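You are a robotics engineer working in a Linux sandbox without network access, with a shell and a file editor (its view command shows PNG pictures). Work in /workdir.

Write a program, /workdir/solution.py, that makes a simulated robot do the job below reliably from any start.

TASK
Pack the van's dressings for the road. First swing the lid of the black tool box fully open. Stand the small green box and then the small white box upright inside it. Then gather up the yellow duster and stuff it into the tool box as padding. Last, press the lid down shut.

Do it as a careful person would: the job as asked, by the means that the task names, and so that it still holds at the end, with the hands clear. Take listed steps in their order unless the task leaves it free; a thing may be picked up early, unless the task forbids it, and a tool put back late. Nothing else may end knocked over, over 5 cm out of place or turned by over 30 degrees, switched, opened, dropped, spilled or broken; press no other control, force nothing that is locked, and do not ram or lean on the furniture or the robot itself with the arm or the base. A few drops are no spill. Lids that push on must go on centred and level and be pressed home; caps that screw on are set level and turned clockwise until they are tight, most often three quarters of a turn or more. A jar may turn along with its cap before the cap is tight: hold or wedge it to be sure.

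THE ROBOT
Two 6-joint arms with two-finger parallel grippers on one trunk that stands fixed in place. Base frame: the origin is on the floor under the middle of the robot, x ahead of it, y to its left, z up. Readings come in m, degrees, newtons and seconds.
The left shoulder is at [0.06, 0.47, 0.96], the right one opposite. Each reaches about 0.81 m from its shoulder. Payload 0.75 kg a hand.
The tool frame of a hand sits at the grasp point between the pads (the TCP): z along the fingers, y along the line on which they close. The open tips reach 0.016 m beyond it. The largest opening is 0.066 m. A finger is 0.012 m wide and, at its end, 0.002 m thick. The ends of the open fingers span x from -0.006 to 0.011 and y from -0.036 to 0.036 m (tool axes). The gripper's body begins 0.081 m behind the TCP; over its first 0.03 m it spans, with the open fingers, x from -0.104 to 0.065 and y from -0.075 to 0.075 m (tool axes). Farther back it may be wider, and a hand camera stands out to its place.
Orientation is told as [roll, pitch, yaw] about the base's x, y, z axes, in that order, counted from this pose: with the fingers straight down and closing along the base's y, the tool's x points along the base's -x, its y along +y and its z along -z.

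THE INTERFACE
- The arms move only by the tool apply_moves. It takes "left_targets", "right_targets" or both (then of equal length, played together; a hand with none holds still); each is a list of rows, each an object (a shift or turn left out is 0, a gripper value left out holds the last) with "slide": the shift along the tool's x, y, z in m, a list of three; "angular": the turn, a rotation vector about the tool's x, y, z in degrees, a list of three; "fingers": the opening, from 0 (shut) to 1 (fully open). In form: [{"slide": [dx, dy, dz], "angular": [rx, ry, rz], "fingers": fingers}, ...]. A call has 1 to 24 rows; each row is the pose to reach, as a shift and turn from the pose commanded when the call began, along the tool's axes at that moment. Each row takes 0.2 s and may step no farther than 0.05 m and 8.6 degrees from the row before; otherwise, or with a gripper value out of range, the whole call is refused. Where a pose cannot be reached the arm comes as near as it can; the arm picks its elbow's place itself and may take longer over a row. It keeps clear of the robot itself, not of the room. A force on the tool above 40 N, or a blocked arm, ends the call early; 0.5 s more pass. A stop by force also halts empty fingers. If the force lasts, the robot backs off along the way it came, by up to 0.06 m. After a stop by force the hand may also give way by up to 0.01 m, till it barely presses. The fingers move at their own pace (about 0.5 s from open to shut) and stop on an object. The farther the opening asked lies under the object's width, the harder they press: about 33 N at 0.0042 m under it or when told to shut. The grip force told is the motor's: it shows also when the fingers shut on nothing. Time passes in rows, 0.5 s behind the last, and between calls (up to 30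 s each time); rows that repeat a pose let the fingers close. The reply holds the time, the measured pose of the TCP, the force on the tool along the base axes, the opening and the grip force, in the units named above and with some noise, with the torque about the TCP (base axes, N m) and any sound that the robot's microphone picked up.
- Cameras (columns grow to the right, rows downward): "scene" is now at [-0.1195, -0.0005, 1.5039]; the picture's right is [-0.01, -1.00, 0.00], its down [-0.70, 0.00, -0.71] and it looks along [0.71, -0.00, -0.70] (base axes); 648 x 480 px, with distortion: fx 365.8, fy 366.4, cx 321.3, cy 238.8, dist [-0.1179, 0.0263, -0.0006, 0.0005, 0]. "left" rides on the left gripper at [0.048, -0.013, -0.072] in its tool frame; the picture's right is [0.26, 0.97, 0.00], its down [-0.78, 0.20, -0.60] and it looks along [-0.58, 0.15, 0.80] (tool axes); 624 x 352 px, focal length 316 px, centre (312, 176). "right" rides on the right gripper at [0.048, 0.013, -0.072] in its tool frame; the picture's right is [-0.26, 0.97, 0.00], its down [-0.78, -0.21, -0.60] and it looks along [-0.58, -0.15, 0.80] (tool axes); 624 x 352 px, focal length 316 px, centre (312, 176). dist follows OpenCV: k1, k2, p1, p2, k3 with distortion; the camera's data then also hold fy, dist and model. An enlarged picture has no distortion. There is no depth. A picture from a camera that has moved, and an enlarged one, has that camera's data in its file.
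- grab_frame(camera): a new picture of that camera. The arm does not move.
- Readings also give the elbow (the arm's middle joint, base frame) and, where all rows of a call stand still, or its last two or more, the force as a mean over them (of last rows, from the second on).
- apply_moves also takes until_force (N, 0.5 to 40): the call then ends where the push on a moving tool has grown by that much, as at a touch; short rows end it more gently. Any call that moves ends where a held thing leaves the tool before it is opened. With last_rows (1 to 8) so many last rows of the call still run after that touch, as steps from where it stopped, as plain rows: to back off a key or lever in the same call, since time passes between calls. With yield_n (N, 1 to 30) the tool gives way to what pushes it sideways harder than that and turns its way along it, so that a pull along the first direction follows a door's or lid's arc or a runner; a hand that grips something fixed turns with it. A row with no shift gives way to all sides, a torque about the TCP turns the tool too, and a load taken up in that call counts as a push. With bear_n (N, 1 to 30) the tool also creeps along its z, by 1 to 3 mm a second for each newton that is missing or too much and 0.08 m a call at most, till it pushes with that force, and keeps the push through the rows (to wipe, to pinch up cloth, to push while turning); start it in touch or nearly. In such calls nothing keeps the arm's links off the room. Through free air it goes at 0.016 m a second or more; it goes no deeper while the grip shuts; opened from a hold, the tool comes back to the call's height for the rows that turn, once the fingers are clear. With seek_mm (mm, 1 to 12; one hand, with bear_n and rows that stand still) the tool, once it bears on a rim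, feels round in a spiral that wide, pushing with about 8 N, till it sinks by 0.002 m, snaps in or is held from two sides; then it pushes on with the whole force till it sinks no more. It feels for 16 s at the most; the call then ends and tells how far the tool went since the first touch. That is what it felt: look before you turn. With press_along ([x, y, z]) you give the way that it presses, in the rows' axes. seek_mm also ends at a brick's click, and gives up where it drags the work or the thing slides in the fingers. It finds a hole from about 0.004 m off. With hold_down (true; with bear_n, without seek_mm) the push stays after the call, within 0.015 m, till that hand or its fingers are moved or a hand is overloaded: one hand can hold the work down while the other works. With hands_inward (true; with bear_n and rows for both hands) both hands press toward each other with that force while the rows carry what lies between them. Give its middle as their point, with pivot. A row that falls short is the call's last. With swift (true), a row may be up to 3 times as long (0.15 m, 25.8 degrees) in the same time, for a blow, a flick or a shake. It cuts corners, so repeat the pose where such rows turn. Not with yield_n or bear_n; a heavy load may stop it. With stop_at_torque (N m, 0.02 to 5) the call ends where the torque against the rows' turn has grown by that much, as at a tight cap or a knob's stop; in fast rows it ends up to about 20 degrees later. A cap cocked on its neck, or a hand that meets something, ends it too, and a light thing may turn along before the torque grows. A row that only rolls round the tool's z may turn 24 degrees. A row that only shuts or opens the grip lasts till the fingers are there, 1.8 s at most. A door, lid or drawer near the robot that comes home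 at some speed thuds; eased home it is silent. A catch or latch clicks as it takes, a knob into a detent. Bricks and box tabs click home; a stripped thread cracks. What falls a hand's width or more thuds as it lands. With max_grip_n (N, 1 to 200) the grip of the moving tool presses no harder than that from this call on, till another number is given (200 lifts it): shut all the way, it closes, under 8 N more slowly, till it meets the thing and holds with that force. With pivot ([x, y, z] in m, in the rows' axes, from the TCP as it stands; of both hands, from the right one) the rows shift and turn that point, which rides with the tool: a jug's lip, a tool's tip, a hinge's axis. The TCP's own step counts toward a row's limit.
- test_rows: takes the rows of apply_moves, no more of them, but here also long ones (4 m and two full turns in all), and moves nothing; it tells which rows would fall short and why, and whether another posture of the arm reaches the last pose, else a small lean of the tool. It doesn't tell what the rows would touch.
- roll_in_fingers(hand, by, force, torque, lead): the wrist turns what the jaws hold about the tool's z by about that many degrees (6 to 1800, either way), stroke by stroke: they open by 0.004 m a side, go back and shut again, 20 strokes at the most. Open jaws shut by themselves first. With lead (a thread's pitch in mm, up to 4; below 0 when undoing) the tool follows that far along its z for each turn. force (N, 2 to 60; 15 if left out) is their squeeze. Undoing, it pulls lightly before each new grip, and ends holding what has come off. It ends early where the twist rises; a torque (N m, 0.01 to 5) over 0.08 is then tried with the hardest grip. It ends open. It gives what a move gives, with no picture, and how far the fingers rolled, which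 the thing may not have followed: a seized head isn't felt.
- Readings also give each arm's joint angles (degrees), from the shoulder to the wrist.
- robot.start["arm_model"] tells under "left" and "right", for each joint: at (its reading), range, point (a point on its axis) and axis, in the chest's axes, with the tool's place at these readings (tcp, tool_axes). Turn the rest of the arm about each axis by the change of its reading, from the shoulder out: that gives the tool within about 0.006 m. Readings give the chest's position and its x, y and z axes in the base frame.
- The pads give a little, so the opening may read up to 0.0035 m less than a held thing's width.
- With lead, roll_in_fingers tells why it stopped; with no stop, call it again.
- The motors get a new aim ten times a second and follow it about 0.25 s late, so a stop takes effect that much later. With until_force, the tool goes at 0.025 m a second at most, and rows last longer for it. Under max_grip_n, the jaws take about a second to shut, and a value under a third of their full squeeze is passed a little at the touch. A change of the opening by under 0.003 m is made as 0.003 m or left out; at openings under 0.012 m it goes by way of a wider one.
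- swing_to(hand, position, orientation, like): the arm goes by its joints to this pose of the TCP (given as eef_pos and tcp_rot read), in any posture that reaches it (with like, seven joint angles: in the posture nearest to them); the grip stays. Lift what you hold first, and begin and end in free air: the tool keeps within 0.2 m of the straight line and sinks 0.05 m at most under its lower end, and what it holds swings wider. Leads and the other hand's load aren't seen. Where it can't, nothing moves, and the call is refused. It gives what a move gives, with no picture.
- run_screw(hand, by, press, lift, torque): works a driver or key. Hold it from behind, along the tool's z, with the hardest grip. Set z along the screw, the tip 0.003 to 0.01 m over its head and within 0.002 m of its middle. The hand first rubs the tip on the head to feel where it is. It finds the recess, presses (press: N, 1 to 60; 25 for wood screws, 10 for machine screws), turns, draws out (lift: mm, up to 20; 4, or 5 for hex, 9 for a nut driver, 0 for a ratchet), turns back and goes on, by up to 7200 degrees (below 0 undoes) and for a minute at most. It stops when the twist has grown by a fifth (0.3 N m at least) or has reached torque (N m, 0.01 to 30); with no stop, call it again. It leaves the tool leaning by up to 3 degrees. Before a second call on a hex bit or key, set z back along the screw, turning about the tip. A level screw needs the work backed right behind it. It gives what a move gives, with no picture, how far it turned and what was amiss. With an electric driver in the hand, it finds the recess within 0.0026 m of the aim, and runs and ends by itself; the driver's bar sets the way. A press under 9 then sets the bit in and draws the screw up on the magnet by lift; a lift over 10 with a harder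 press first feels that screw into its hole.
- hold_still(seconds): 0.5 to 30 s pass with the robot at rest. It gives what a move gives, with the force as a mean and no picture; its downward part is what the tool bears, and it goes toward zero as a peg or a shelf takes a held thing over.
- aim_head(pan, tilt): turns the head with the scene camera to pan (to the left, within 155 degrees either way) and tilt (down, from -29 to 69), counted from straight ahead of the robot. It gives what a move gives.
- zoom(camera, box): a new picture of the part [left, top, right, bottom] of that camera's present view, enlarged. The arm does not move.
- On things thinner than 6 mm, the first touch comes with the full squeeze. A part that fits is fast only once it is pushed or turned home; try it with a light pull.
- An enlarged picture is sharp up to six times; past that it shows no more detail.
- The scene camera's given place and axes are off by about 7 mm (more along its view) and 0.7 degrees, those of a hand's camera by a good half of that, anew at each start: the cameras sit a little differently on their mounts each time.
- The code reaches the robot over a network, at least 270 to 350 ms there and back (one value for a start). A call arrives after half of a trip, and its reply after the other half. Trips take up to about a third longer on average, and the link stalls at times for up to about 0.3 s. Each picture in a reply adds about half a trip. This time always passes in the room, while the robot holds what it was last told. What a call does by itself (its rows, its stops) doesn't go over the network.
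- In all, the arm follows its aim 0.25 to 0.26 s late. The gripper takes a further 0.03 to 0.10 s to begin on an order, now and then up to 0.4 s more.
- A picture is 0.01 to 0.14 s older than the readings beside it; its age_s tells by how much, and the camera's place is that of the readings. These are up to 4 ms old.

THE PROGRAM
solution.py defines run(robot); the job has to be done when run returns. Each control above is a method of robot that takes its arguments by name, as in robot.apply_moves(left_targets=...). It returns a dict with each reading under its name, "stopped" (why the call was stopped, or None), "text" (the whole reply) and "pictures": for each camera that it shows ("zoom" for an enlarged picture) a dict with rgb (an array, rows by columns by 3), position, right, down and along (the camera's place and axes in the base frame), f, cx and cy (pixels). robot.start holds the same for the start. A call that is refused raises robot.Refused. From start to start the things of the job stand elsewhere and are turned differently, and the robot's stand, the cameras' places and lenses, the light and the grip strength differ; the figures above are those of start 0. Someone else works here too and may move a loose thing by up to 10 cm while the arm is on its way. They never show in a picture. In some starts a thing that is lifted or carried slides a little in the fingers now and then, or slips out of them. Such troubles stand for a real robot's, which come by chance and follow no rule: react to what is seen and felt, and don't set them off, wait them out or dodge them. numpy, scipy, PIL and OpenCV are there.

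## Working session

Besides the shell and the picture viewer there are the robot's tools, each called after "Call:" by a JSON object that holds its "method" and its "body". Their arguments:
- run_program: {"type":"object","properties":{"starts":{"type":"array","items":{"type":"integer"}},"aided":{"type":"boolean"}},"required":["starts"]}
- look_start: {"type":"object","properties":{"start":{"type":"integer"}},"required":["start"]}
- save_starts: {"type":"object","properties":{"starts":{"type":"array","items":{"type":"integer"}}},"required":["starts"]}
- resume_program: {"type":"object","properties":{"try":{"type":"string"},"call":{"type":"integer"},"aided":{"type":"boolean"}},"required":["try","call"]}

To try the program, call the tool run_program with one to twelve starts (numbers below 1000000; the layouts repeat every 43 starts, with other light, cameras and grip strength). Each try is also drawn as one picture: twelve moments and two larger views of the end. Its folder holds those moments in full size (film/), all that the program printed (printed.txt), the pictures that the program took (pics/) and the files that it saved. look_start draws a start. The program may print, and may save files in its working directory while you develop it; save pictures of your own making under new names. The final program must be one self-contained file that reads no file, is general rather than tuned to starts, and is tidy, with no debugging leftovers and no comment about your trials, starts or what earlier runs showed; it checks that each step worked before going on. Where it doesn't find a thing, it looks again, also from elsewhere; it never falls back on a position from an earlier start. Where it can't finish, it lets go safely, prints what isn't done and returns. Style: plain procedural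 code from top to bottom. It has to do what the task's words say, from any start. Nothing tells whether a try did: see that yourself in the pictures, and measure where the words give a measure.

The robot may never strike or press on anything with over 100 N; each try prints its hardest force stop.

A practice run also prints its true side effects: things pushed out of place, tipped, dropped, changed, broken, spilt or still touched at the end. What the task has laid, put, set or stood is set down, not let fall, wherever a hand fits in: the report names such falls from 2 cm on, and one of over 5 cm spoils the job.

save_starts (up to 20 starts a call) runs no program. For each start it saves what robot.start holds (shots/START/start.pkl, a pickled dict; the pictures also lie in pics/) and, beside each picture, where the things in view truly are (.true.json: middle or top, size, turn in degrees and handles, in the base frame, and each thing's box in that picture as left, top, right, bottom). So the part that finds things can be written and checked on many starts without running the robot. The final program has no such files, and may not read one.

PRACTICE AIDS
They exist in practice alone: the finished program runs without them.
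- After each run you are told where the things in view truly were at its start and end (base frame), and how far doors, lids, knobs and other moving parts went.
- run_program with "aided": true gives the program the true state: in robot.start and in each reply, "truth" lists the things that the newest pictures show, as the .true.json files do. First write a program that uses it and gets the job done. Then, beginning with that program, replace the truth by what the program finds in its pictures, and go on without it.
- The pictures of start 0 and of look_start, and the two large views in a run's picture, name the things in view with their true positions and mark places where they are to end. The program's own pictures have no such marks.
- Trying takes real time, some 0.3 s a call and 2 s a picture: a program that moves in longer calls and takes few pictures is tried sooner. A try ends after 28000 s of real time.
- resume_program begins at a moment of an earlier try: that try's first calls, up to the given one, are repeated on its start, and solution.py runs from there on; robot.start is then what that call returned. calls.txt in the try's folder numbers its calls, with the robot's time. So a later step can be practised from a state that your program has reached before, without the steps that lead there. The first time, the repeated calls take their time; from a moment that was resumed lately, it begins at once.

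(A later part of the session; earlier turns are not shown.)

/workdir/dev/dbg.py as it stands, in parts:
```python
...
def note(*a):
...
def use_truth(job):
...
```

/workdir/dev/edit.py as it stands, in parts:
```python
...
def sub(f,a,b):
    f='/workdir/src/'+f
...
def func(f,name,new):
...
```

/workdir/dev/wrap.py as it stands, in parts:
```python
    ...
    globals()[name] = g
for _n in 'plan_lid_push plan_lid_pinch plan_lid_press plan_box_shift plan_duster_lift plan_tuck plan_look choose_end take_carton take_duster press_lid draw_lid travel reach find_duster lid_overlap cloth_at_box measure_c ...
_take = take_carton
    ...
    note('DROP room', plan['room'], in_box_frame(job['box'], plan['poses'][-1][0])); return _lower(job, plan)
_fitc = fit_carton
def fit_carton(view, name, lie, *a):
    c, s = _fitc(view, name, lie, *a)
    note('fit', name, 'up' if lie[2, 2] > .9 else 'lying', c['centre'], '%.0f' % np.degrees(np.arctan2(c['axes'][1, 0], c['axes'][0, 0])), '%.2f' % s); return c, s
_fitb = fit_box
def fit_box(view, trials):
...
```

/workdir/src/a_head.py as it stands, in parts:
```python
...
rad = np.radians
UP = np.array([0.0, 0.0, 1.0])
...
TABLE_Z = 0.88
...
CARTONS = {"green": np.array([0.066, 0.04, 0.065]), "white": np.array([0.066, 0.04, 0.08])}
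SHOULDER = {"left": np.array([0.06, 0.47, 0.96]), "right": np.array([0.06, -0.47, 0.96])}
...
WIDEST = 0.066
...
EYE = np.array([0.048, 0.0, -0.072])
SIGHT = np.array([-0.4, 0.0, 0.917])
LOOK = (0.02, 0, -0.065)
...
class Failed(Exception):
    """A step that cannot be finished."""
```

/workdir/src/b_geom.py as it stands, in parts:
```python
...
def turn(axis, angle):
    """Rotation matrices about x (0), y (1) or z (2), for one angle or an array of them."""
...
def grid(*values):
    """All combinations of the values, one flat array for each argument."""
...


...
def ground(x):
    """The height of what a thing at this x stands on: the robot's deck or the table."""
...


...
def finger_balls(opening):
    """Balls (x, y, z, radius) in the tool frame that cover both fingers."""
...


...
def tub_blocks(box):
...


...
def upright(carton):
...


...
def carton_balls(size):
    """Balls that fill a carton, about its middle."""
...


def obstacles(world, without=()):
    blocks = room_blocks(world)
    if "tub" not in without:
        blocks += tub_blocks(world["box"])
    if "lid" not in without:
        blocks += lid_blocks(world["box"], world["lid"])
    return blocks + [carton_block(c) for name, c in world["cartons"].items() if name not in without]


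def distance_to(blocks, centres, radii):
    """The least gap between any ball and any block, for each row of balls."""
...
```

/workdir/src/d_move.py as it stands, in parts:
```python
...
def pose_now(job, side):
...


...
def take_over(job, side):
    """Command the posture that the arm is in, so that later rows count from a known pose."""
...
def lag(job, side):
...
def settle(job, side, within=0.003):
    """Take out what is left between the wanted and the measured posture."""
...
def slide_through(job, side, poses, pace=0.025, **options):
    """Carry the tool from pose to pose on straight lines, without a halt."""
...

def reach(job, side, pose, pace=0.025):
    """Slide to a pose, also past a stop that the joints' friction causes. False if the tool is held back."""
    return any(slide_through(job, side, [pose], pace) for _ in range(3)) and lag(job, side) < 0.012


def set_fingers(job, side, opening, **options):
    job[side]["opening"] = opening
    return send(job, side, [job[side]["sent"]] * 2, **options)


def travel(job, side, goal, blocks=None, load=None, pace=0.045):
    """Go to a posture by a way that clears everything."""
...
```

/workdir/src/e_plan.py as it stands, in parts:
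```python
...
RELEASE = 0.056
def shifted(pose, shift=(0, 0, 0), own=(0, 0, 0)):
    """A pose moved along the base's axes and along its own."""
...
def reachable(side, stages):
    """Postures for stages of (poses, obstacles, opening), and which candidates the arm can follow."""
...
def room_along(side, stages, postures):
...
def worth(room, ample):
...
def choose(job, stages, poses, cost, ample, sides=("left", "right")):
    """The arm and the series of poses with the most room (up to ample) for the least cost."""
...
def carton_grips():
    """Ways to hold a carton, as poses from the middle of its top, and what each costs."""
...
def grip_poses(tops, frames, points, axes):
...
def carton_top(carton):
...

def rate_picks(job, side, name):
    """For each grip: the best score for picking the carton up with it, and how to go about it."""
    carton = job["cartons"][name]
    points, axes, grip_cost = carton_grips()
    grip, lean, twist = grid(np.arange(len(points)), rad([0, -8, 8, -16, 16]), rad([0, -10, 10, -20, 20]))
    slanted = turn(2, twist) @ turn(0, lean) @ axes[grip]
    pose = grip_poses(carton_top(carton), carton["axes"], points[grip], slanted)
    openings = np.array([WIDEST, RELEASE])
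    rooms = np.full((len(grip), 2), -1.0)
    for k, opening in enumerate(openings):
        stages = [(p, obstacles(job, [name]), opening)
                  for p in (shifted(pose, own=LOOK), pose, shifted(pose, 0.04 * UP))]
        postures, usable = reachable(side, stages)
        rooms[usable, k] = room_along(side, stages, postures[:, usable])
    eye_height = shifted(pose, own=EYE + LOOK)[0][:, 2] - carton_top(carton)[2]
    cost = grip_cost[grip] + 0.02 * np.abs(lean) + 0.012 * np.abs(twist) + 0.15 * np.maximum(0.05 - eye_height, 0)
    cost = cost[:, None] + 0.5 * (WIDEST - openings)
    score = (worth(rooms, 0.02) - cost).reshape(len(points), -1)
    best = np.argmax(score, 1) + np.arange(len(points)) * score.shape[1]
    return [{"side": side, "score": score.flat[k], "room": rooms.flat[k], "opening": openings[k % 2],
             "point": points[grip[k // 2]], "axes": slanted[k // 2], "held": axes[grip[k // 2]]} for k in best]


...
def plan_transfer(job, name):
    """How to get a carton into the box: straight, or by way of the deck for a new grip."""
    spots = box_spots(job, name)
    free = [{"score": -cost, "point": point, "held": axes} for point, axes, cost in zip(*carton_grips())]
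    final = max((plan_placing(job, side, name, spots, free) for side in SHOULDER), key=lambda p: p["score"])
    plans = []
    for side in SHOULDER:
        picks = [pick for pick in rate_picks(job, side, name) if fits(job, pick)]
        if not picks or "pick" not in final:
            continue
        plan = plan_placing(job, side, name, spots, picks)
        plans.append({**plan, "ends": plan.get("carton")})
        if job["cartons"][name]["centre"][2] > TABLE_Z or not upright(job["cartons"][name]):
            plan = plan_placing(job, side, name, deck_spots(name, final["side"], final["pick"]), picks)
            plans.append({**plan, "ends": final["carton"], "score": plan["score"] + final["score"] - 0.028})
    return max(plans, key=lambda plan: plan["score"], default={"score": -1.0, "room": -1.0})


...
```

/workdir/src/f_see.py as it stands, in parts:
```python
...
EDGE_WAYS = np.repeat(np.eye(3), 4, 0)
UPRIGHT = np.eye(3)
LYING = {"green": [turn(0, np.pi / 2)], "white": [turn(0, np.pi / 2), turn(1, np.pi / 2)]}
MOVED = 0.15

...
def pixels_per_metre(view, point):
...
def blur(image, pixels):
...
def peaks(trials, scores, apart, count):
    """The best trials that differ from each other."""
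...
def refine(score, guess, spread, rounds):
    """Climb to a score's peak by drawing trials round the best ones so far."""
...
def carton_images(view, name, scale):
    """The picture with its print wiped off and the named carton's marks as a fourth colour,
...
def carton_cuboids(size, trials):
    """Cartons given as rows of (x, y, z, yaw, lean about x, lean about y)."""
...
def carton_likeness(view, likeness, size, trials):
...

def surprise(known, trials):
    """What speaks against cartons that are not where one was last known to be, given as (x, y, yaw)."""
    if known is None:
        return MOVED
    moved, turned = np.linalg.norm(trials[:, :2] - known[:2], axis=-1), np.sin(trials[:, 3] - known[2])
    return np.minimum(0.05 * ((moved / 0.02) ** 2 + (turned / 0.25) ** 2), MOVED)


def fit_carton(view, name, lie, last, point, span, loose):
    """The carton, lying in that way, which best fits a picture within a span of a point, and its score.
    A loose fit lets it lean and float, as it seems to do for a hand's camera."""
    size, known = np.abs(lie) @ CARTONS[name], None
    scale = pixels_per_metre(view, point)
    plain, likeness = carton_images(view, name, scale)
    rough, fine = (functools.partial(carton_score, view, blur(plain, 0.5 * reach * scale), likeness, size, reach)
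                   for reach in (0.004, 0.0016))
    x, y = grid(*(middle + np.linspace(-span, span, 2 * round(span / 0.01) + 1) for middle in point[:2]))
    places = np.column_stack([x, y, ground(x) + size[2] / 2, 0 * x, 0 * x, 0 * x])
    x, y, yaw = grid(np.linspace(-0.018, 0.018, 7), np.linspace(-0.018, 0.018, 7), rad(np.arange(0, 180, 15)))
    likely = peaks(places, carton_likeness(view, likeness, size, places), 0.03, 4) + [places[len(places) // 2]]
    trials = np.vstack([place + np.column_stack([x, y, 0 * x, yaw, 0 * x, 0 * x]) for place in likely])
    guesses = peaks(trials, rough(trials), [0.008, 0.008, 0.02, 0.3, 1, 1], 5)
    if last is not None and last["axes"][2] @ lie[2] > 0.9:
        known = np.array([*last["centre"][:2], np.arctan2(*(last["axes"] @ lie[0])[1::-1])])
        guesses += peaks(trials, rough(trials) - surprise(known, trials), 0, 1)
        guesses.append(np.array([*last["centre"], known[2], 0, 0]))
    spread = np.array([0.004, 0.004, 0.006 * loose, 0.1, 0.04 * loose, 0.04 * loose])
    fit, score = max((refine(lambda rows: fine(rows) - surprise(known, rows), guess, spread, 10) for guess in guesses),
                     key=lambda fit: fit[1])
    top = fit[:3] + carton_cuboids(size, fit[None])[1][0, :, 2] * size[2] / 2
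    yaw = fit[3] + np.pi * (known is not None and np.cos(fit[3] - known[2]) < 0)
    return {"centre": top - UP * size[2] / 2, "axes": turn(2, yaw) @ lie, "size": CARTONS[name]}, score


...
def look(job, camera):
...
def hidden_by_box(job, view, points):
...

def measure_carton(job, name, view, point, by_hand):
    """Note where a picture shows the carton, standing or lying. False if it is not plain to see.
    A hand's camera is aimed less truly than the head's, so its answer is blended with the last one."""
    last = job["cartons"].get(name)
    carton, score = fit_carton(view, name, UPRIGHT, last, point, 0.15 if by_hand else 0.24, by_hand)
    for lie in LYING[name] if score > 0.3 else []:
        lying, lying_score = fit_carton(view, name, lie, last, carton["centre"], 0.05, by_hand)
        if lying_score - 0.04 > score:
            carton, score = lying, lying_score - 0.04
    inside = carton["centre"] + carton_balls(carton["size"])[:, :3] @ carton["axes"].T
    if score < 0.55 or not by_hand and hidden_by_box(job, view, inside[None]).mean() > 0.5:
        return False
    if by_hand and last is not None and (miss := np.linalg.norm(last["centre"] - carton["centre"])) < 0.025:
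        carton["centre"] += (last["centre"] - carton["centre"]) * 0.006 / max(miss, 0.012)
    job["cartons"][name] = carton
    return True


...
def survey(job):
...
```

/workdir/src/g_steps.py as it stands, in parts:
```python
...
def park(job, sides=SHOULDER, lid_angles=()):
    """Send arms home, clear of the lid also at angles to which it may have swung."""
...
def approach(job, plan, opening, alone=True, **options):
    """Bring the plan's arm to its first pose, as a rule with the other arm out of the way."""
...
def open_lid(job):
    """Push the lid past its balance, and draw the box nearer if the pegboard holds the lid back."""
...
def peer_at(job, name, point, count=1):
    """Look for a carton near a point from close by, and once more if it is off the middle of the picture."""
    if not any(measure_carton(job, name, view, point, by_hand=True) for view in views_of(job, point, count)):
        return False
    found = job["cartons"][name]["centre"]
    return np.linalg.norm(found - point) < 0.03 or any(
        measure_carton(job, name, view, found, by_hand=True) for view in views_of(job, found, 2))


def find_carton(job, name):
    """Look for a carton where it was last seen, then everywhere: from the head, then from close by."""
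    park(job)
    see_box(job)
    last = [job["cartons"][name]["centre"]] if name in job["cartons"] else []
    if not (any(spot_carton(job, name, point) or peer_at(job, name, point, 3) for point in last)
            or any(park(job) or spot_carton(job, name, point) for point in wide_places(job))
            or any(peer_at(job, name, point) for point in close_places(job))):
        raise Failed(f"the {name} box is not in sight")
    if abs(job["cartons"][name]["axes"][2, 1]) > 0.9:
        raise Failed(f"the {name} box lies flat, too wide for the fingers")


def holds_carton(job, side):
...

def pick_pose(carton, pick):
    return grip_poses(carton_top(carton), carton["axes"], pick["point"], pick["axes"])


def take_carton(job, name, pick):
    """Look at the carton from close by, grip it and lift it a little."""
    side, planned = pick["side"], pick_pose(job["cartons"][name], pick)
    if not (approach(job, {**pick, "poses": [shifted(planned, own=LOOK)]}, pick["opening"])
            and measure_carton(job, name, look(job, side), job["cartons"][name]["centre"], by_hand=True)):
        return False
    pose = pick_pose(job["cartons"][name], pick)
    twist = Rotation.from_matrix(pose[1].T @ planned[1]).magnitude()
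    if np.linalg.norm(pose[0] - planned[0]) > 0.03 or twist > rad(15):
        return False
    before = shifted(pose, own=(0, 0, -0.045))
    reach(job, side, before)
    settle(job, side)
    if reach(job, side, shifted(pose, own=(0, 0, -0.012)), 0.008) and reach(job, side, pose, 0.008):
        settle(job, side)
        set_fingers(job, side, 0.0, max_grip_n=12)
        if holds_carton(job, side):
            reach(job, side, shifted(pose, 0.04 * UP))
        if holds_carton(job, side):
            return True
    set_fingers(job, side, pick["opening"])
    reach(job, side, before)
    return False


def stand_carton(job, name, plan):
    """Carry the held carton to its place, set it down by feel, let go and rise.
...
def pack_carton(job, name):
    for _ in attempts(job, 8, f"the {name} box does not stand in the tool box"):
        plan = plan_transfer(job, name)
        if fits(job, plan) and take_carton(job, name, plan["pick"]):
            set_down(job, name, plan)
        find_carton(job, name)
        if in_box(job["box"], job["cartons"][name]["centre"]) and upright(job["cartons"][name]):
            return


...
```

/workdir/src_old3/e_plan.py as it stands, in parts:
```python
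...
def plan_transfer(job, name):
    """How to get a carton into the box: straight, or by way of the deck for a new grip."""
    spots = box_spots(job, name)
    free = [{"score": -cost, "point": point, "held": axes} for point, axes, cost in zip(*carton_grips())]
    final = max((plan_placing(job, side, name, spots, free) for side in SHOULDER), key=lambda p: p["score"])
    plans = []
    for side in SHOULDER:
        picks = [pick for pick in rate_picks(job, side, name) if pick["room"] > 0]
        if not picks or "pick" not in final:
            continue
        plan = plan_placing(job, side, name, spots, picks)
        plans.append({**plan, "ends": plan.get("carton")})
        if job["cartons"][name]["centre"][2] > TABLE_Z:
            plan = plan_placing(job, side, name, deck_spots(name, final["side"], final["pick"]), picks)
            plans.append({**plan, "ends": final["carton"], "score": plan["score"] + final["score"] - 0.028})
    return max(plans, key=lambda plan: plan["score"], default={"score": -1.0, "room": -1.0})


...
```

```bash
cd /workdir; cp -r src src_old4; cd dev; cat > /tmp/e1.py <<'E'
from edit import *
func('e_plan.py','rate_picks','''
def finger_gap(size, points, axes, opening):
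    """How closely the open fingers pass a carton on their way in to these grips."""
    balls = finger_balls(opening)
    passing = np.vstack([balls - (0, 0, back, 0) for back in np.arange(0, 0.05, 0.01)])
    centres = points[:, None] + passing[:, :3] @ np.swapaxes(axes, -1, -2)
    return distance_to([(-UP * size[2] / 2, np.eye(3), size / 2)], centres, passing[:, 3])


def rate_picks(job, side, name):
    """For each grip: the best score for picking the carton up with it, and how to go about it."""
    carton = job["cartons"][name]
    points, axes, grip_cost = carton_grips()
    grip, lean, twist = grid(np.arange(len(points)), rad([0, -8, 8, -16, 16]), rad([0, -10, 10, -20, 20]))
    slanted = turn(2, twist) @ turn(0, lean) @ axes[grip]
    pose = grip_poses(carton_top(carton), carton["axes"], points[grip], slanted)
    openings = np.array([WIDEST, RELEASE])
    rooms, gaps = np.full((2, len(grip), 2), -1.0)
    for k, opening in enumerate(openings):
        stages = [(p, obstacles(job, [name]), opening)
                  for p in (shifted(pose, own=LOOK), pose, shifted(pose, 0.04 * UP))]
        postures, usable = reachable(side, stages)
        rooms[usable, k] = room_along(side, stages, postures[:, usable])
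        gaps[:, k] = finger_gap(carton["size"], points[grip], slanted, opening)
    eye_height = shifted(pose, own=EYE + LOOK)[0][:, 2] - carton_top(carton)[2]
    cost = grip_cost[grip] + 0.01 * np.abs(lean) + 0.006 * np.abs(twist) + 0.15 * np.maximum(0.05 - eye_height, 0)
    score = (worth(rooms, 0.02) - cost[:, None] - 1.5 * (0.01 - gaps)).reshape(len(points), -1)
    best = np.argmax(score, 1) + np.arange(len(points)) * score.shape[1]
    return [{"side": side, "score": score.flat[k], "room": rooms.flat[k], "opening": openings[k % 2],
             "point": points[grip[k // 2]], "axes": slanted[k // 2], "held": axes[grip[k // 2]]} for k in best]


def pick_pose(carton, pick):
    return grip_poses(carton_top(carton), carton["axes"], pick["point"], pick["axes"])


def plan_peek(job, name, pick):
    """A pose shortly before a pick from which the hand's camera has the whole carton in its picture."""
    carton = job["cartons"][name]
    position, axes = pick_pose(carton, pick)
    x, z = grid(np.linspace(0, 0.06, 7), [LOOK[2], LOOK[2] - 0.015])
    offsets = np.stack([x, 0 * x, z], -1)
    pose = shifted((position, np.tile(axes, (len(x), 1, 1))), own=offsets)
    rays = (carton_points(carton) - position) @ axes - EYE - offsets[:, None]
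    cut_off = np.maximum(rad(20) - np.arctan2(-rays[..., 0], rays[..., 2]).min(-1), 0)
    cost = 0.05 * cut_off + 0.1 * np.hypot(x, z)
    return choose(job, [(pose, obstacles(job), pick["opening"])], [pose], cost, 0.012, [pick["side"]])
''')
func('g_steps.py','pick_pose','')
func('b_geom.py','upright','')
sub('b_geom.py','''def obstacles(world''','''def carton_points(carton):
    return carton["centre"] + carton_balls(carton["size"])[:, :3] @ carton["axes"].T


def obstacles(world''')
sub('e_plan.py',''' > TABLE_Z or not upright(job["cartons"][name]):''',''' > TABLE_Z:''')
sub('a_head.py','SIGHT = np.array([-0.4, 0.0, 0.917])','SIGHT = np.array([-0.5, 0.0, 0.866])')
sub('f_see.py','''UPRIGHT = np.eye(3)
LYING = {"green": [turn(0, np.pi / 2)], "white": [turn(0, np.pi / 2), turn(1, np.pi / 2)]}
''','')
func('f_see.py','fit_carton','''
def fit_carton(view, name, size, last, point, span, loose):
    """The carton of that size which best fits a picture within a span of a point, its score, and the surprise.
    A loose fit lets it lean and float, as it seems to do for a hand's camera."""
    scale = pixels_per_metre(view, point)
    plain, likeness = carton_images(view, name, scale)
    rough, fine = (functools.partial(carton_score, view, blur(plain, 0.5 * reach * scale), likeness, size, reach)
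                   for reach in (0.004, 0.0016))
    x, y = grid(*(middle + np.linspace(-span, span, 2 * round(span / 0.01) + 1) for middle in point[:2]))
    places = np.column_stack([x, y, ground(x) + size[2] / 2, 0 * x, 0 * x, 0 * x])
    x, y, yaw = grid(np.linspace(-0.018, 0.018, 7), np.linspace(-0.018, 0.018, 7), rad(np.arange(0, 180, 15)))
    likely = peaks(places, carton_likeness(view, likeness, size, places), 0.03, 4) + [places[len(places) // 2]]
    trials = np.vstack([place + np.column_stack([x, y, 0 * x, yaw, 0 * x, 0 * x]) for place in likely])
    scores = rough(trials)
    guesses = peaks(trials, scores, [0.008, 0.008, 0.02, 0.3, 1, 1], 5)
    known = last and np.array([*last["centre"], np.arctan2(*last["axes"][1::-1, 0]), 0, 0])
    if last:
        guesses += [known, trials[np.argmax(scores - surprise(known, trials))]]
    spread = np.array([0.004, 0.004, 0.006 * loose, 0.1, 0.04 * loose, 0.04 * loose])
    fit = max((refine(lambda rows: fine(rows) - surprise(known, rows), guess, spread, 10) for guess in guesses),
              key=lambda fit: fit[1])[0]
    top = fit[:3] + carton_cuboids(size, fit[None])[1][0, :, 2] * size[2] / 2
    yaw = fit[3] + np.pi * (last is not None and np.cos(fit[3] - known[3]) < 0)
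    carton = {"centre": top - UP * size[2] / 2, "axes": turn(2, yaw), "size": size}
    return carton, fine(fit[None])[0], surprise(known, fit[None])[0]
''')
func('f_see.py','surprise','''
def surprise(known, trials):
    """What speaks against cartons that are not where one was last known to be."""
    if known is None:
        return np.full(len(trials), MOVED)
    moved, turned = np.linalg.norm((trials - known)[:, :2], axis=-1), np.sin(trials[:, 3] - known[3])
    return np.minimum(0.05 * ((moved / 0.02) ** 2 + (turned / 0.25) ** 2), MOVED)
''')
func('f_see.py','measure_carton','''
def measure_carton(job, name, view, point, by_hand):
    """Note where a picture shows the carton. False if it is not plain to see that it stands there.
    A hand's camera is aimed less truly than the head's, so its answer is blended with the last one."""
    last, size = job["cartons"].get(name), CARTONS[name]
    carton, score, doubt = fit_carton(view, name, size, last, point, 0.15 if by_hand else 0.24, by_hand)
    if score - doubt < 0.55 or not by_hand and hidden_by_box(job, view, carton_points(carton)[None]).mean() > 0.5:
        return False
    if fit_carton(view, name, size[[0, 2, 1]], None, carton["centre"], 0.05, by_hand)[1] > score + 0.03:
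        return False
    if by_hand and last and (miss := np.linalg.norm(last["centre"] - carton["centre"])) < 0.025:
        carton["centre"] += (last["centre"] - carton["centre"]) * 0.006 / max(miss, 0.012)
    job["cartons"][name] = carton
    return True
''')
sub('g_steps.py','''        raise Failed(f"the {name} box is not in sight")
    if abs(job["cartons"][name]["axes"][2, 1]) > 0.9:
        raise Failed(f"the {name} box lies flat, too wide for the fingers")
''','''        raise Failed(f"the {name} box is nowhere seen standing")
''')
sub('g_steps.py',''' and upright(job["cartons"][name]):''',''':''')
func('g_steps.py','take_carton','''
def take_carton(job, name, pick):
    """Look at the carton from close by, grip it and lift it a little."""
    side, planned = pick["side"], pick_pose(job["cartons"][name], pick)
    if not (approach(job, plan_peek(job, name, pick), pick["opening"])
            and measure_carton(job, name, look(job, side), job["cartons"][name]["centre"], by_hand=True)):
        return False
    pose = pick_pose(job["cartons"][name], pick)
    twist = Rotation.from_matrix(pose[1].T @ planned[1]).magnitude()
    if np.linalg.norm(pose[0] - planned[0]) > 0.025 or twist > rad(15):
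        return False
    before = shifted(pose, own=(0, 0, -0.05))
    if not reach(job, side, before):
        return False
    settle(job, side)
    if reach(job, side, shifted(pose, own=(0, 0, -0.012)), 0.008) and reach(job, side, pose, 0.008):
        settle(job, side)
        set_fingers(job, side, 0.0, max_grip_n=12)
        if holds_carton(job, side):
            reach(job, side, shifted(pose, 0.04 * UP))
        if holds_carton(job, side):
            return True
    set_fingers(job, side, pick["opening"])
    reach(job, side, before)
    return False
''')
func('d_move.py','reach','''
def reach(job, side, pose, pace=0.025):
    """Slide to a pose, also past a stop that the joints' friction causes. False if the tool is held back."""
    for _ in range(3):
        before = pose_now(job, side)[0]
        if slide_through(job, side, [pose], pace):
            return lag(job, side) < 0.012
        if np.linalg.norm(before - pose[0]) - np.linalg.norm(pose_now(job, side)[0] - pose[0]) < 0.004:
            break
    return False
''')
E
PYTHONPATH=. python3 /tmp/e1.py
python3 - <<'E'
s=open('wrap.py').read()
i=s.index('_fitc = fit_carton'); j=s.index('_fitb = fit_box')
s=s[:i]+'''_fitc = fit_carton
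def fit_carton(view, name, size, *a):
    c, s, d = _fitc(view, name, size, *a)
    note('fit', name, 'up' if size[2] > .05 else 'lying', c['centre'], '%.0f' % np.degrees(np.arctan2(c['axes'][1, 0], c['axes'][0, 0])), '%.2f %.2f' % (s, d)); return c, s, d
'''+s[j:]
open('wrap.py','w').write(s.replace("plan_look choose_end","plan_look plan_peek choose_end"))
E
cat > exp4.py <<'E'


def run(robot):
    job = {"robot": robot, "reply": robot.start, "left": {"opening": WIDEST}, "right": {"opening": WIDEST},
           "mount": np.zeros(6), "cartons": {}, "drawn": 0.0, "clicked": False, "variety": 0.0,
           "random": np.random.default_rng(0)}
    for side in SHOULDER: take_over(job, side)
    survey(job); open_lid(job)
    rng = np.random.default_rng(int(job['box'][0] * 1e6)); D = []
    use_truth(job)
    for name in CARTONS:
        if name not in job['cartons']:
            find_carton(job, name); use_truth(job)
    for name in CARTONS:
        for k in range(9):
            use_truth(job); real = job['cartons'][name]
            for _ in range(30):
                a = rng.uniform(0, 7); d = 0.003 if k == 0 else rng.choice([rng.uniform(0.015, 0.05), rng.uniform(0.04, 0.1)])
                fake = {**real, 'centre': real['centre'] + d * np.array([np.cos(a), np.sin(a), 0]), 'axes': turn(2, rng.normal() * 0.1 * (k > 0)) @ real['axes']}
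                if distance_to(tub_blocks(job['box']), carton_points(fake), 0.01) > 0 and job['back'] - 0.34 < fake['centre'][0] < job['back'] - 0.03: break
            w = {**job, 'cartons': {**job['cartons'], name: fake}}
            picks = [p for s in SHOULDER for p in rate_picks(w, s, name) if p['room'] > 0.003]
            if not picks: continue
            pick = max(picks, key=lambda p: p['score'] + 0.012 * rng.random())
            w['cartons']['real'] = real
            plan = plan_peek(w, name, pick)
            if plan['room'] < 0.008: continue
            try:
                if approach(job, plan, pick['opening']):
                    v = look(job, pick['side']); use_truth(job)
                    D.append(dict(name=name, view=v, last=fake, true=job['cartons'][name], box=job['box'], lid=job['lid'], pick=pick))
                    pickle.dump(D, open('moved.pkl', 'wb'))
            except Failed: pass
    park(job)
E
./mk.sh dev/exp4.py; (time python3 f10.py /tmp/w1.pkl $(seq 0 2 42) > /tmp/o1.txt) 2>&1 | grep real & python3 f10.py /tmp/w2.pkl $(seq 1 2 42) > /tmp/o2.txt; wait; sort -n /tmp/o1.txt /tmp/o2.txt | cut -c1-125
```

```text
real	5m1.300s
 0 e-1 |g r pk 32 pl 22      x 125 |w r pk 48 pl 21      x  20 || l 12 t59 x-124 z140 lift 19 ends 33 18 min 18 len 1.15
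 1 e 1 |g r pk 11 pl 22 deck x  84 |w r pk 43 pl 14      x -63 || l 20 t29 x   0 z 79 lift 42 ends 59 55 min 49 len 0.40
 2 e 1 |g r pk 10 pl 35 deck x 125 |w r pk 47 pl 22 deck x  20 || l 18 t59 x -75 z140 lift 31 ends 31 37 min 34 len 0.80
 3 e-1 |g r pk 19 pl 20      x 104 |w r pk 47 pl 30 deck x -21 || l 19 t29 x -75 z109 lift 32 ends 32 43 min 34 len 0.49
 4 e-1 |g r pk 32 pl 20      x  83 |w r pk 48 pl 19      x   0 || l 17 t59 x-125 z140 lift 29 ends 31 31 min 28 len 0.79
 5 e 1 |g r pk 17 pl 22 deck x 125 |w r pk 48 pl 18      x -63 || l 21 t29 x  50 z 79 lift 31 ends 31 64 min 33 len 0.72
 6 e 1 |g r pk 15 pl 20 deck x 125 |w r pk 41 pl 22 deck x  21 || l 22 t29 x -74 z 79 lift 31 ends 31 68 min 34 len 0.88
 7 e 1 |g r pk 15 pl 23      x 125 |w r pk 47 pl 20      x  63 || l 18 t14 x -75 z 50 lift 34 ends 34 68 min 34 len 0.37
 8 e 1 |g r pk 32 pl 31 deck x -63 |w r pk 47 pl 22 deck x 105 || l 21 t59 x  50 z140 lift 31 ends 31 22 min 22 len 0.67
 9 e 1 |g r pk 32 pl 22 deck x 126 |w r pk 48 pl 20      x -63 || l 22 t29 x  50 z 79 lift 31 ends 31 68 min 33 len 0.43
10 e-1 |g r pk 17 pl 19      x  41 |w r pk 48 pl 15      x 125 || l 21 t45 x -75 z140 lift 31 ends 31 45 min 36 len 0.46
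11 e 1 |g r pk 15 pl 22      x 104 |w r pk 48 pl 20      x   0 || l 25 t 0 x -74 z 50 lift 32 ends 32 59 min 32 len 0.50
12 e-1 |g r pk 32 pl 22 deck x 125 |w r pk 48 pl 20      x -42 || l 21 t 0 x  49 z 50 lift 31 ends 31 67 min 34 len 0.35
13 e-1 |g r pk 32 pl 22 deck x -21 |w r pk 60 pl 15      x 105 || l 21 t14 x -75 z 79 lift 49 ends 59 60 min 40 len 0.39
14 e 1 |g r pk 32 pl 22 deck x 125 |w r pk 48 pl 20      x -63 || l 20 t29 x  50 z 79 lift 31 ends 31 68 min 32 len 0.40
15 e 1 |g r pk 22 pl 28 deck x 125 |w r pk 47 pl 22 deck x  20 || l 30 t45 x -49 z109 lift 32 ends 32 50 min 35 len 0.60
16 e-1 |g r pk 22 pl 22 deck x 126 |w r pk 47 pl 22 deck x  20 || l 20 t29 x -75 z 79 lift 31 ends 31 68 min 31 len 0.47
17 e-1 |g r pk 25 pl 15      x 125 |w r pk 60 pl 14      x  20 || l 16 t14 x -75 z 50 lift 49 ends 59 68 min 43 len 0.35
18 e-1 |g r pk 21 pl 22 deck x 126 |w r pk 48 pl 20      x -42 || l 22 t 0 x  24 z 50 lift 32 ends 32 57 min 37 len 0.53
19 e 1 |g r pk 23 pl 22      x 125 |w r pk 38 pl 20      x  20 || l 21 t 0 x -75 z 50 lift 32 ends 32 68 min 34 len 0.51
20 e 1 |g r pk 21 pl 22 deck x 125 |w r pk 47 pl 22 deck x  41 || l 27 t 0 x -74 z 50 lift 31 ends 31 68 min 36 len 0.64
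21 e 1 |g r pk 32 pl 22 deck x 125 |w r pk 48 pl 19      x -63 || l 20 t59 x  25 z109 lift 31 ends 31 65 min 33 len 0.40
22 e 1 |g r pk 23 pl 22 deck x 126 |w r pk 47 pl 22 deck x  21 || l 20 t29 x -74 z 79 lift 32 ends 32 68 min 33 len 0.49
23 e-1 |g r pk 20 pl 22 deck x 125 |w r pk 47 pl 22 deck x  20 || l 20 t29 x -75 z 79 lift 30 ends 30 68 min 34 len 0.66
24 e-1 |g r pk 14 pl 21      x  63 |w r pk 22 pl 11      x 104 || l 22 t59 x -50 z109 lift 32 ends 32 39 min 36 len 1.02
25 e 1 |g r pk 32 pl 31 deck x 125 |w r pk 27 pl 22 deck x  20 || l 20 t29 x -75 z 79 lift 32 ends 32 68 min 34 len 0.63
26 e-1 |g r pk 32 pl 22      x 104 |w r pk 48 pl 19      x   0 || l 20 t29 x  75 z109 lift 22 ends 47 59 min 42 len 0.82
27 e 1 |g r pk 25 pl 13      x -63 |w r pk 47 pl 22 deck x 104 || l 17 t59 x  50 z140 lift 31 ends 31 18 min 18 len 0.67
28 e 1 |g r pk 11 pl 20      x  63 |w r pk 47 pl 22 deck x 125 || l 21 t 0 x -75 z 50 lift 31 ends 31 68 min 32 len 0.60
29 e-1 |g r pk 32 pl 22 deck x 125 |w r pk 47 pl 22 deck x  20 || l 18 t29 x -75 z 79 lift 31 ends 31 68 min 30 len 0.48
30 e 1 |g r pk 21 pl 20      x 125 |w r pk 48 pl 20      x  20 || l 25 t 0 x -74 z 50 lift 32 ends 32 68 min 33 len 0.60
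31 e 1 |g r pk 12 pl 25 deck x 125 |w r pk 47 pl 22 deck x  20 || l 22 t45 x -74 z109 lift 32 ends 32 61 min 36 len 0.95
32 e-1 |g r pk 19 pl 22 deck x 125 |w r pk 48 pl 20      x -42 || l 20 t 0 x  49 z 50 lift 31 ends 31 67 min 33 len 0.55
33 e-1 |g r pk 32 pl 22 deck x 125 |w r pk 47 pl 22 deck x  20 || l 33 t59 x -75 z140 lift 30 ends 30 56 min 31 len 0.87
34 e 1 |g r pk 17 pl 19      x -41 |w r pk 47 pl 22 deck x 125 || l 27 t45 x  50 z109 lift 47 ends 59 61 min 40 len 0.39
35 e 1 |g r pk 15 pl 31 deck x  63 |w r pk 22 pl 22 deck x 125 || l 17 t59 x -50 z109 lift 31 ends 31 68 min 32 len 0.74
36 e 1 |g r pk 17 pl 20 deck x 105 |w r pk 17 pl 14 deck x  20 || l 17 t45 x -75 z109 lift 32 ends 32 61 min 33 len 0.80
37 e-1 |g r pk 32 pl 22 deck x 125 |w r pk 48 pl 20      x -42 || l 20 t 0 x  49 z 50 lift 31 ends 31 67 min 33 len 0.53
38 e-1 |g r pk 28 pl 22 deck x 125 |w r pk 47 pl 22 deck x  20 || l 24 t14 x -75 z 79 lift 31 ends 31 68 min 34 len 0.71
39 e-1 |g r pk 21 pl 17      x 126 |w r pk 48 pl 21      x  20 || l 23 t45 x -75 z140 lift 31 ends 31 30 min 27 len 0.40
40 e-1 |g r pk 30 pl 12      x  63 |w r pk 31 pl 22 deck x -63 || l 23 t59 x -25 z140 lift 31 ends 31 28 min 28 len 0.77
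41 e 1 |g r pk 27 pl 22 deck x 104 |w r pk 47 pl 22 deck x   0 || l 22 t45 x -74 z109 lift 31 ends 31 62 min 31 len 0.64
42 e 1 |g r pk 21 pl 17      x 125 |w r pk 48 pl 20      x  20 || l 21 t 0 x -75 z 50 lift 31 ends 31 68 min 38 len 0.65
```

Call:
{"method": "run_program", "body": {"starts": [1,3,7,10,12,24,28,36], "aided": true}}

```text
start 1: the program ran to its end; ended at 183 s after 81 calls; force stops 0; side effects: none; picture: runs/022_start1/film.png
truly, at the start (base frame, m): tool box lid middle [0.389, -0.006, 1.12], turned to 68.0 degrees (shut 0.0, open 105.0); bandage box middle [0.512, -0.235, 0.912], turned 176.0 degrees; gauze box middle [0.382, -0.324, 0.92], turned 174.0 degrees; van duster middle [0.523, 0.35, 0.881], its own corners [[0.334, 0.446, 0.882], [0.346, 0.244, 0.881], [0.704, 0.26, 0.881], [0.693, 0.462, 0.881]], 100% lying open; tool box middle [0.491, 0.019, 0.941], turned 104.0 degrees; torch middle [0.47, 0.55, 0.902], turned -70.0 degrees; gate key middle [0.691, -0.405, 1.25], turned -90.0 degrees; loading list board middle [0.691, 0.4, 1.242], turned -90.0 degrees; kiosk key middle [0.691, -0.33, 1.25], turned -90.0 degrees; daily check board middle [0.691, 0.6, 1.242], turned -90.0 degrees
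truly, at the end (base frame, m): tool box lid middle [0.322, -0.022, 1.097], turned to 105.0 degrees (shut 0.0, open 105.0); bandage box middle [0.512, -0.235, 0.912], turned 176.0 degrees; gauze box middle [0.382, -0.324, 0.92], turned 174.0 degrees; van duster middle [0.523, 0.35, 0.881], its own corners [[0.334, 0.446, 0.882], [0.346, 0.244, 0.881], [0.704, 0.26, 0.881], [0.693, 0.462, 0.881]], 100% lying open; tool box middle [0.492, 0.019, 0.942], turned 104.0 degrees; torch middle [0.47, 0.55, 0.902], turned -70.0 degrees; gate key middle [0.691, -0.405, 1.25], turned -90.0 degrees; loading list board middle [0.691, 0.4, 1.242], turned -90.0 degrees; kiosk key middle [0.691, -0.33, 1.25], turned -90.0 degrees; daily check board middle [0.691, 0.6, 1.242], turned -90.0 degrees
truly, parts that move: tool box lid turns from 0 (shut) to 105 (open) degrees: 68 at the start, 68 to 105 on the way, 105 at the end

start 3: the program ran to its end; ended at 124 s after 60 calls; force stops 0; side effects: none; picture: runs/022_start3/film.png
truly, at the start (base frame, m): tool box lid middle [0.368, -0.038, 1.12], turned to 68.0 degrees (shut 0.0, open 105.0); bandage box middle [0.273, -0.255, 0.912], turned 90.0 degrees; gauze box middle [0.3, -0.401, 0.92], turned 17.0 degrees; van duster middle [0.423, 0.35, 0.881], its own corners [[0.234, 0.446, 0.882], [0.246, 0.244, 0.881], [0.604, 0.26, 0.881], [0.593, 0.462, 0.881]], 100% lying open; tool box middle [0.473, -0.038, 0.941], turned 90.0 degrees; torch middle [0.37, 0.55, 0.902], turned -70.0 degrees; gate key middle [0.591, -0.405, 1.25], turned -90.0 degrees; loading list board middle [0.591, 0.4, 1.242], turned -90.0 degrees; daily check board middle [0.591, 0.6, 1.242], turned -90.0 degrees; kiosk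 key middle [0.591, -0.33, 1.25], turned -90.0 degrees; ramp key middle [0.591, -0.255, 1.25], turned -90.0 degrees; cleaning list board middle [0.591, 0.2, 1.242], turned -90.0 degrees
truly, at the end (base frame, m): tool box lid middle [0.299, -0.038, 1.097], turned to 105.0 degrees (shut 0.0, open 105.0); bandage box middle [0.331, -0.191, 0.912], turned 88.0 degrees; gauze box middle [0.3, -0.401, 0.92], turned 17.0 degrees; van duster middle [0.423, 0.35, 0.881], its own corners [[0.234, 0.446, 0.882], [0.246, 0.244, 0.881], [0.604, 0.26, 0.881], [0.593, 0.462, 0.881]], 100% lying open; tool box middle [0.473, -0.038, 0.942], turned 90.0 degrees; torch middle [0.37, 0.55, 0.902], turned -70.0 degrees; gate key middle [0.591, -0.405, 1.25], turned -90.0 degrees; loading list board middle [0.591, 0.4, 1.242], turned -90.0 degrees; kiosk key middle [0.591, -0.33, 1.25], turned -90.0 degrees; daily check board middle [0.591, 0.6, 1.242], turned -90.0 degrees; ramp key middle [0.591, -0.255, 1.25], turned -90.0 degrees; cleaning list board middle [0.591, 0.2, 1.242], turned -90.0 degrees
truly, parts that move: tool box lid turns from 0 (shut) to 105 (open) degrees: 68 at the start, 68 to 105 on the way, 105 at the end

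start 7: the program ran to its end; ended at 152 s after 70 calls; force stops 0; side effects: none; picture: runs/022_start7/film.png
truly, at the start (base frame, m): tool box lid middle [0.505, -0.04, 1.12], turned to 68.0 degrees (shut 0.0, open 105.0); bandage box middle [0.339, -0.289, 0.912], turned 141.0 degrees; tool box top [0.4, -0.04, 0.884], turned -90.0 degrees; gauze box middle [0.411, -0.398, 0.92], turned 153.0 degrees; van duster middle [0.473, 0.3, 0.881], its own corners [[0.284, 0.396, 0.882], [0.296, 0.194, 0.881], [0.654, 0.21, 0.881], [0.643, 0.412, 0.881]], 100% lying open; tool box middle [0.4, -0.04, 0.941], turned -90.0 degrees; torch middle [0.42, 0.5, 0.902], turned -70.0 degrees; gate key middle [0.641, -0.455, 1.25], turned -90.0 degrees; kiosk key middle [0.641, -0.38, 1.25], turned -90.0 degrees; daily check board middle [0.641, 0.55, 1.242], turned -90.0 degrees; loading list board middle [0.641, 0.35, 1.242], turned -90.0 degrees; ramp key middle [0.641, -0.305, 1.25], turned -90.0 degrees
truly, at the end (base frame, m): tool box lid middle [0.574, -0.04, 1.097], turned to 105.0 degrees (shut 0.0, open 105.0); bandage box middle [0.339, -0.289, 0.912], turned 141.0 degrees; tool box top [0.4, -0.04, 0.884], turned -90.0 degrees; gauze box middle [0.411, -0.398, 0.92], turned 153.0 degrees; van duster middle [0.473, 0.3, 0.881], its own corners [[0.284, 0.396, 0.882], [0.296, 0.194, 0.881], [0.654, 0.21, 0.881], [0.643, 0.412, 0.881]], 100% lying open; tool box middle [0.4, -0.04, 0.942], turned -90.0 degrees; torch middle [0.42, 0.5, 0.902], turned -70.0 degrees; gate key middle [0.641, -0.455, 1.25], turned -90.0 degrees; kiosk key middle [0.641, -0.38, 1.25], turned -90.0 degrees; daily check board middle [0.641, 0.55, 1.242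], turned -90.0 degrees; loading list board middle [0.641, 0.35, 1.242], turned -90.0 degrees; ramp key middle [0.641, -0.305, 1.25], turned -90.0 degrees
truly, parts that move: tool box lid turns from 0 (shut) to 105 (open) degrees: 68 at the start, 68 to 105 on the way, 105 at the end

start 10: the program ran to its end; ended at 191 s after 71 calls; force stops 0; side effects: none; picture: runs/022_start10/film.png
truly, at the start (base frame, m): tool box lid middle [0.293, 0.113, 1.12], turned to 68.0 degrees (shut 0.0, open 105.0); bandage box middle [0.341, -0.212, 0.912], turned 7.0 degrees; gauze box middle [0.383, -0.288, 0.92], turned -63.0 degrees; van duster middle [0.473, 0.45, 0.881], its own corners [[0.284, 0.546, 0.882], [0.296, 0.344, 0.881], [0.654, 0.36, 0.881], [0.643, 0.562, 0.881]], 100% lying open; tool box middle [0.396, 0.09, 0.941], turned 78.0 degrees; torch middle [0.42, 0.65, 0.902], turned -70.0 degrees; loading list board middle [0.641, 0.5, 1.242], turned -90.0 degrees; gate key middle [0.641, -0.305, 1.25], turned -90.0 degrees; cleaning list board middle [0.641, 0.3, 1.242], turned -90.0 degrees; daily check board middle [0.641, 0.7, 1.242], turned -90.0 degrees; kiosk key middle [0.641, -0.23, 1.25], turned -90.0 degrees
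truly, at the end (base frame, m): tool box lid middle [0.226, 0.128, 1.097], turned to 105.0 degrees (shut 0.0, open 105.0); bandage box middle [0.341, -0.212, 0.912], turned 7.0 degrees; gauze box middle [0.383, -0.288, 0.92], turned -63.0 degrees; van duster middle [0.473, 0.45, 0.881], its own corners [[0.284, 0.546, 0.882], [0.296, 0.344, 0.881], [0.654, 0.36, 0.881], [0.643, 0.562, 0.881]], 100% lying open; tool box middle [0.396, 0.09, 0.942], turned 78.0 degrees; torch middle [0.42, 0.65, 0.902], turned -70.0 degrees; loading list board middle [0.641, 0.5, 1.242], turned -90.0 degrees; gate key middle [0.641, -0.305, 1.25], turned -90.0 degrees; cleaning list board middle [0.641, 0.3, 1.242], turned -90.0 degrees; daily check board middle [0.641, 0.7, 1.242], turned -90.0 degrees; kiosk key middle [0.641, -0.23, 1.25], turned -90.0 degrees
truly, parts that move: tool box lid turns from 0 (shut) to 105 (open) degrees: 68 at the start, 68 to 105 on the way, 105 at the end

start 12: the program ran to its end; ended at 159 s after 75 calls; force stops 0; side effects: none; picture: runs/022_start12/film.png
truly, at the start (base frame, m): tool box lid middle [0.505, 0.06, 1.12], turned to 68.0 degrees (shut 0.0, open 105.0); bandage box middle [0.324, -0.291, 0.912], turned 2.0 degrees; tool box top [0.4, 0.06, 0.884], turned -90.0 degrees; gauze box middle [0.496, -0.361, 0.92], turned 112.0 degrees; van duster middle [0.473, 0.4, 0.881], its own corners [[0.284, 0.496, 0.882], [0.296, 0.294, 0.881], [0.654, 0.31, 0.881], [0.643, 0.512, 0.881]], 100% lying open; tool box middle [0.4, 0.06, 0.941], turned -90.0 degrees; torch middle [0.42, 0.6, 0.902], turned -70.0 degrees; loading list board middle [0.641, 0.45, 1.242], turned -90.0 degrees; gate key middle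 [0.641, -0.355, 1.25], turned -90.0 degrees; kiosk key middle [0.641, -0.28, 1.25], turned -90.0 degrees; daily check board middle [0.641, 0.65, 1.242], turned -90.0 degrees; cleaning list board middle [0.641, 0.25, 1.242], turned -90.0 degrees; ramp key middle [0.641, -0.205, 1.25], turned -90.0 degrees
truly, at the end (base frame, m): tool box lid middle [0.574, 0.06, 1.097], turned to 105.0 degrees (shut 0.0, open 105.0); bandage box middle [0.324, -0.291, 0.912], turned 2.0 degrees; gauze box middle [0.496, -0.361, 0.92], turned 112.0 degrees; van duster middle [0.473, 0.4, 0.881], its own corners [[0.284, 0.496, 0.882], [0.296, 0.294, 0.881], [0.654, 0.31, 0.881], [0.643, 0.512, 0.881]], 100% lying open; tool box middle [0.399, 0.06, 0.942], turned -90.0 degrees; torch middle [0.42, 0.6, 0.902], turned -70.0 degrees; loading list board middle [0.641, 0.45, 1.242], turned -90.0 degrees; gate key middle [0.641, -0.355, 1.25], turned -90.0 degrees; daily check board middle [0.641, 0.65, 1.242], turned -90.0 degrees; kiosk key middle [0.641, -0.28, 1.25], turned -90.0 degrees; cleaning list board middle [0.641, 0.25, 1.242], turned -90.0 degrees; ramp key middle [0.641, -0.205, 1.25], turned -90.0 degrees
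truly, parts that move: tool box lid turns from 0 (shut) to 105 (open) degrees: 68 at the start, 68 to 105 on the way, 105 at the end

start 24: the program ran to its end; ended at 145 s after 65 calls; force stops 0; side effects: none; picture: runs/022_start24/film.png
truly, at the start (base frame, m): tool box lid middle [0.315, 0.089, 1.12], turned to 68.0 degrees (shut 0.0, open 105.0); bandage box middle [0.38, -0.198, 0.912], turned 7.0 degrees; gauze box middle [0.382, -0.296, 0.92], turned -108.0 degrees; van duster middle [0.423, 0.4, 0.881], its own corners [[0.234, 0.496, 0.882], [0.246, 0.294, 0.881], [0.604, 0.31, 0.881], [0.593, 0.512, 0.881]], 100% lying open; tool box middle [0.417, 0.065, 0.941], turned 77.0 degrees; torch middle [0.37, 0.6, 0.902], turned -70.0 degrees; loading list board middle [0.591, 0.45, 1.242], turned -90.0 degrees; gate key middle [0.591, -0.355, 1.25], turned -90.0 degrees; daily check board middle [0.591, 0.65, 1.242], turned -90.0 degrees; kiosk key middle [0.591, -0.28, 1.25], turned -90.0 degrees; cleaning list board middle [0.591, 0.25, 1.242], turned -90.0 degrees; ramp key middle [0.591, -0.205, 1.25], turned -90.0 degrees
truly, at the end (base frame, m): tool box lid middle [0.247, 0.105, 1.097], turned to 105.0 degrees (shut 0.0, open 105.0); bandage box middle [0.38, -0.198, 0.912], turned 7.0 degrees; gauze box middle [0.382, -0.296, 0.92], turned -108.0 degrees; van duster middle [0.423, 0.4, 0.881], its own corners [[0.234, 0.496, 0.882], [0.246, 0.294, 0.881], [0.604, 0.31, 0.881], [0.593, 0.512, 0.881]], 100% lying open; tool box middle [0.417, 0.065, 0.942], turned 77.0 degrees; torch middle [0.37, 0.6, 0.902], turned -70.0 degrees; loading list board middle [0.591, 0.45, 1.242], turned -90.0 degrees; gate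 key middle [0.591, -0.355, 1.25], turned -90.0 degrees; daily check board middle [0.591, 0.65, 1.242], turned -90.0 degrees; kiosk key middle [0.591, -0.28, 1.25], turned -90.0 degrees; cleaning list board middle [0.591, 0.25, 1.242], turned -90.0 degrees; ramp key middle [0.591, -0.205, 1.25], turned -90.0 degrees
truly, parts that move: tool box lid turns from 0 (shut) to 105 (open) degrees: 68 at the start, 68 to 105 on the way, 105 at the end

start 28: the program ran to its end; ended at 160 s after 70 calls; force stops 0; side effects: none; picture: runs/022_start28/film.png
truly, at the start (base frame, m): tool box lid middle [0.455, 0.11, 1.12], turned to 68.0 degrees (shut 0.0, open 105.0); bandage box middle [0.402, -0.142, 0.912], turned -166.0 degrees; tool box top [0.35, 0.11, 0.884], turned -90.0 degrees; gauze box middle [0.367, -0.267, 0.92], turned -97.0 degrees; van duster middle [0.423, 0.45, 0.881], its own corners [[0.234, 0.546, 0.882], [0.246, 0.344, 0.881], [0.604, 0.36, 0.881], [0.593, 0.562, 0.881]], 100% lying open; tool box middle [0.35, 0.11, 0.941], turned -90.0 degrees; loading list board middle [0.591, 0.5, 1.242], turned -90.0 degrees; torch middle [0.37, 0.65, 0.902], turned -70.0 degrees; gate key middle [0.591, -0.305, 1.25], turned -90.0 degrees; cleaning list board middle [0.591, 0.3, 1.242], turned -90.0 degrees; daily check board middle [0.591, 0.7, 1.242], turned -90.0 degrees; kiosk key middle [0.591, -0.23, 1.25], turned -90.0 degrees; ramp key middle [0.591, -0.155, 1.25], turned -90.0 degrees
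truly, at the end (base frame, m): tool box lid middle [0.524, 0.11, 1.097], turned to 105.0 degrees (shut 0.0, open 105.0); bandage box middle [0.402, -0.142, 0.912], turned -166.0 degrees; tool box top [0.35, 0.11, 0.884], turned -90.0 degrees; gauze box middle [0.367, -0.267, 0.92], turned -97.0 degrees; van duster middle [0.423, 0.45, 0.881], its own corners [[0.234, 0.546, 0.882], [0.246, 0.344, 0.881], [0.604, 0.36, 0.881], [0.593, 0.562, 0.881]], 100% lying open; tool box middle [0.35, 0.11, 0.942], turned -90.0 degrees; loading list board middle [0.591, 0.5, 1.242], turned -90.0 degrees; torch middle [0.37, 0.65, 0.902], turned -70.0 degrees; gate key middle [0.591, -0.305, 1.25], turned -90.0 degrees; cleaning list board middle [0.591, 0.3, 1.242], turned -90.0 degrees; daily check board middle [0.591, 0.7, 1.242], turned -90.0 degrees; kiosk key middle [0.591, -0.23, 1.25], turned -90.0 degrees; ramp key middle [0.591, -0.155, 1.25], turned -90.0 degrees
truly, parts that move: tool box lid turns from 0 (shut) to 105 (open) degrees: 68 at the start, 68 to 105 on the way, 105 at the end

start 36: the program ran to its end; ended at 143 s after 61 calls; force stops 0; side effects: none; picture: runs/022_start36/film.png
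truly, at the start (base frame, m): tool box lid middle [0.367, -0.159, 1.12], turned to 68.0 degrees (shut 0.0, open 105.0); bandage box middle [0.272, -0.34, 0.912], turned 82.0 degrees; tool box top [0.365, -0.054, 0.884], turned -179.0 degrees; gauze box middle [0.343, -0.308, 0.92], turned -81.0 degrees; van duster middle [0.373, 0.4, 0.881], its own corners [[0.184, 0.496, 0.882], [0.196, 0.294, 0.881], [0.554, 0.31, 0.881], [0.543, 0.512, 0.881]], 100% lying open; tool box middle [0.365, -0.054, 0.941], turned -179.0 degrees; loading list board middle [0.541, 0.45, 1.242], turned -90.0 degrees; gate key middle [0.541, -0.355, 1.25], turned -90.0 degrees; torch middle [0.32, 0.6, 0.902], turned -70.0 degrees; daily check board middle [0.541, 0.65, 1.242], turned -90.0 degrees; kiosk key middle [0.541, -0.28, 1.25], turned -90.0 degrees; cleaning list board middle [0.541, 0.25, 1.242], turned -90.0 degrees; ramp key middle [0.541, -0.205, 1.25], turned -90.0 degrees
truly, at the end (base frame, m): tool box lid middle [0.368, -0.228, 1.097], turned to 105.0 degrees (shut 0.0, open 105.0); bandage box middle [0.272, -0.34, 0.912], turned 82.0 degrees; tool box top [0.365, -0.053, 0.884], turned -179.0 degrees; gauze box middle [0.343, -0.308, 0.92], turned -81.0 degrees; van duster middle [0.373, 0.4, 0.881], its own corners [[0.184, 0.496, 0.882], [0.196, 0.294, 0.881], [0.554, 0.31, 0.881], [0.543, 0.512, 0.881]], 100% lying open; tool box middle [0.365, -0.053, 0.941], turned -179.0 degrees; loading list board middle [0.541, 0.45, 1.242], turned -90.0 degrees; gate key middle [0.541, -0.355, 1.25], turned -90.0 degrees; torch middle [0.32, 0.6, 0.902], turned -70.0 degrees; daily check board middle [0.541, 0.65, 1.242], turned -90.0 degrees; kiosk key middle [0.541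, -0.28, 1.25], turned -94.0 degrees; cleaning list board middle [0.541, 0.25, 1.242], turned -90.0 degrees; ramp key middle [0.541, -0.225, 1.254], turned -87.0 degrees
truly, parts that move: tool box lid turns from 0 (shut) to 105 (open) degrees: 68 at the start, 68 to 105 on the way, 105 at the end
```

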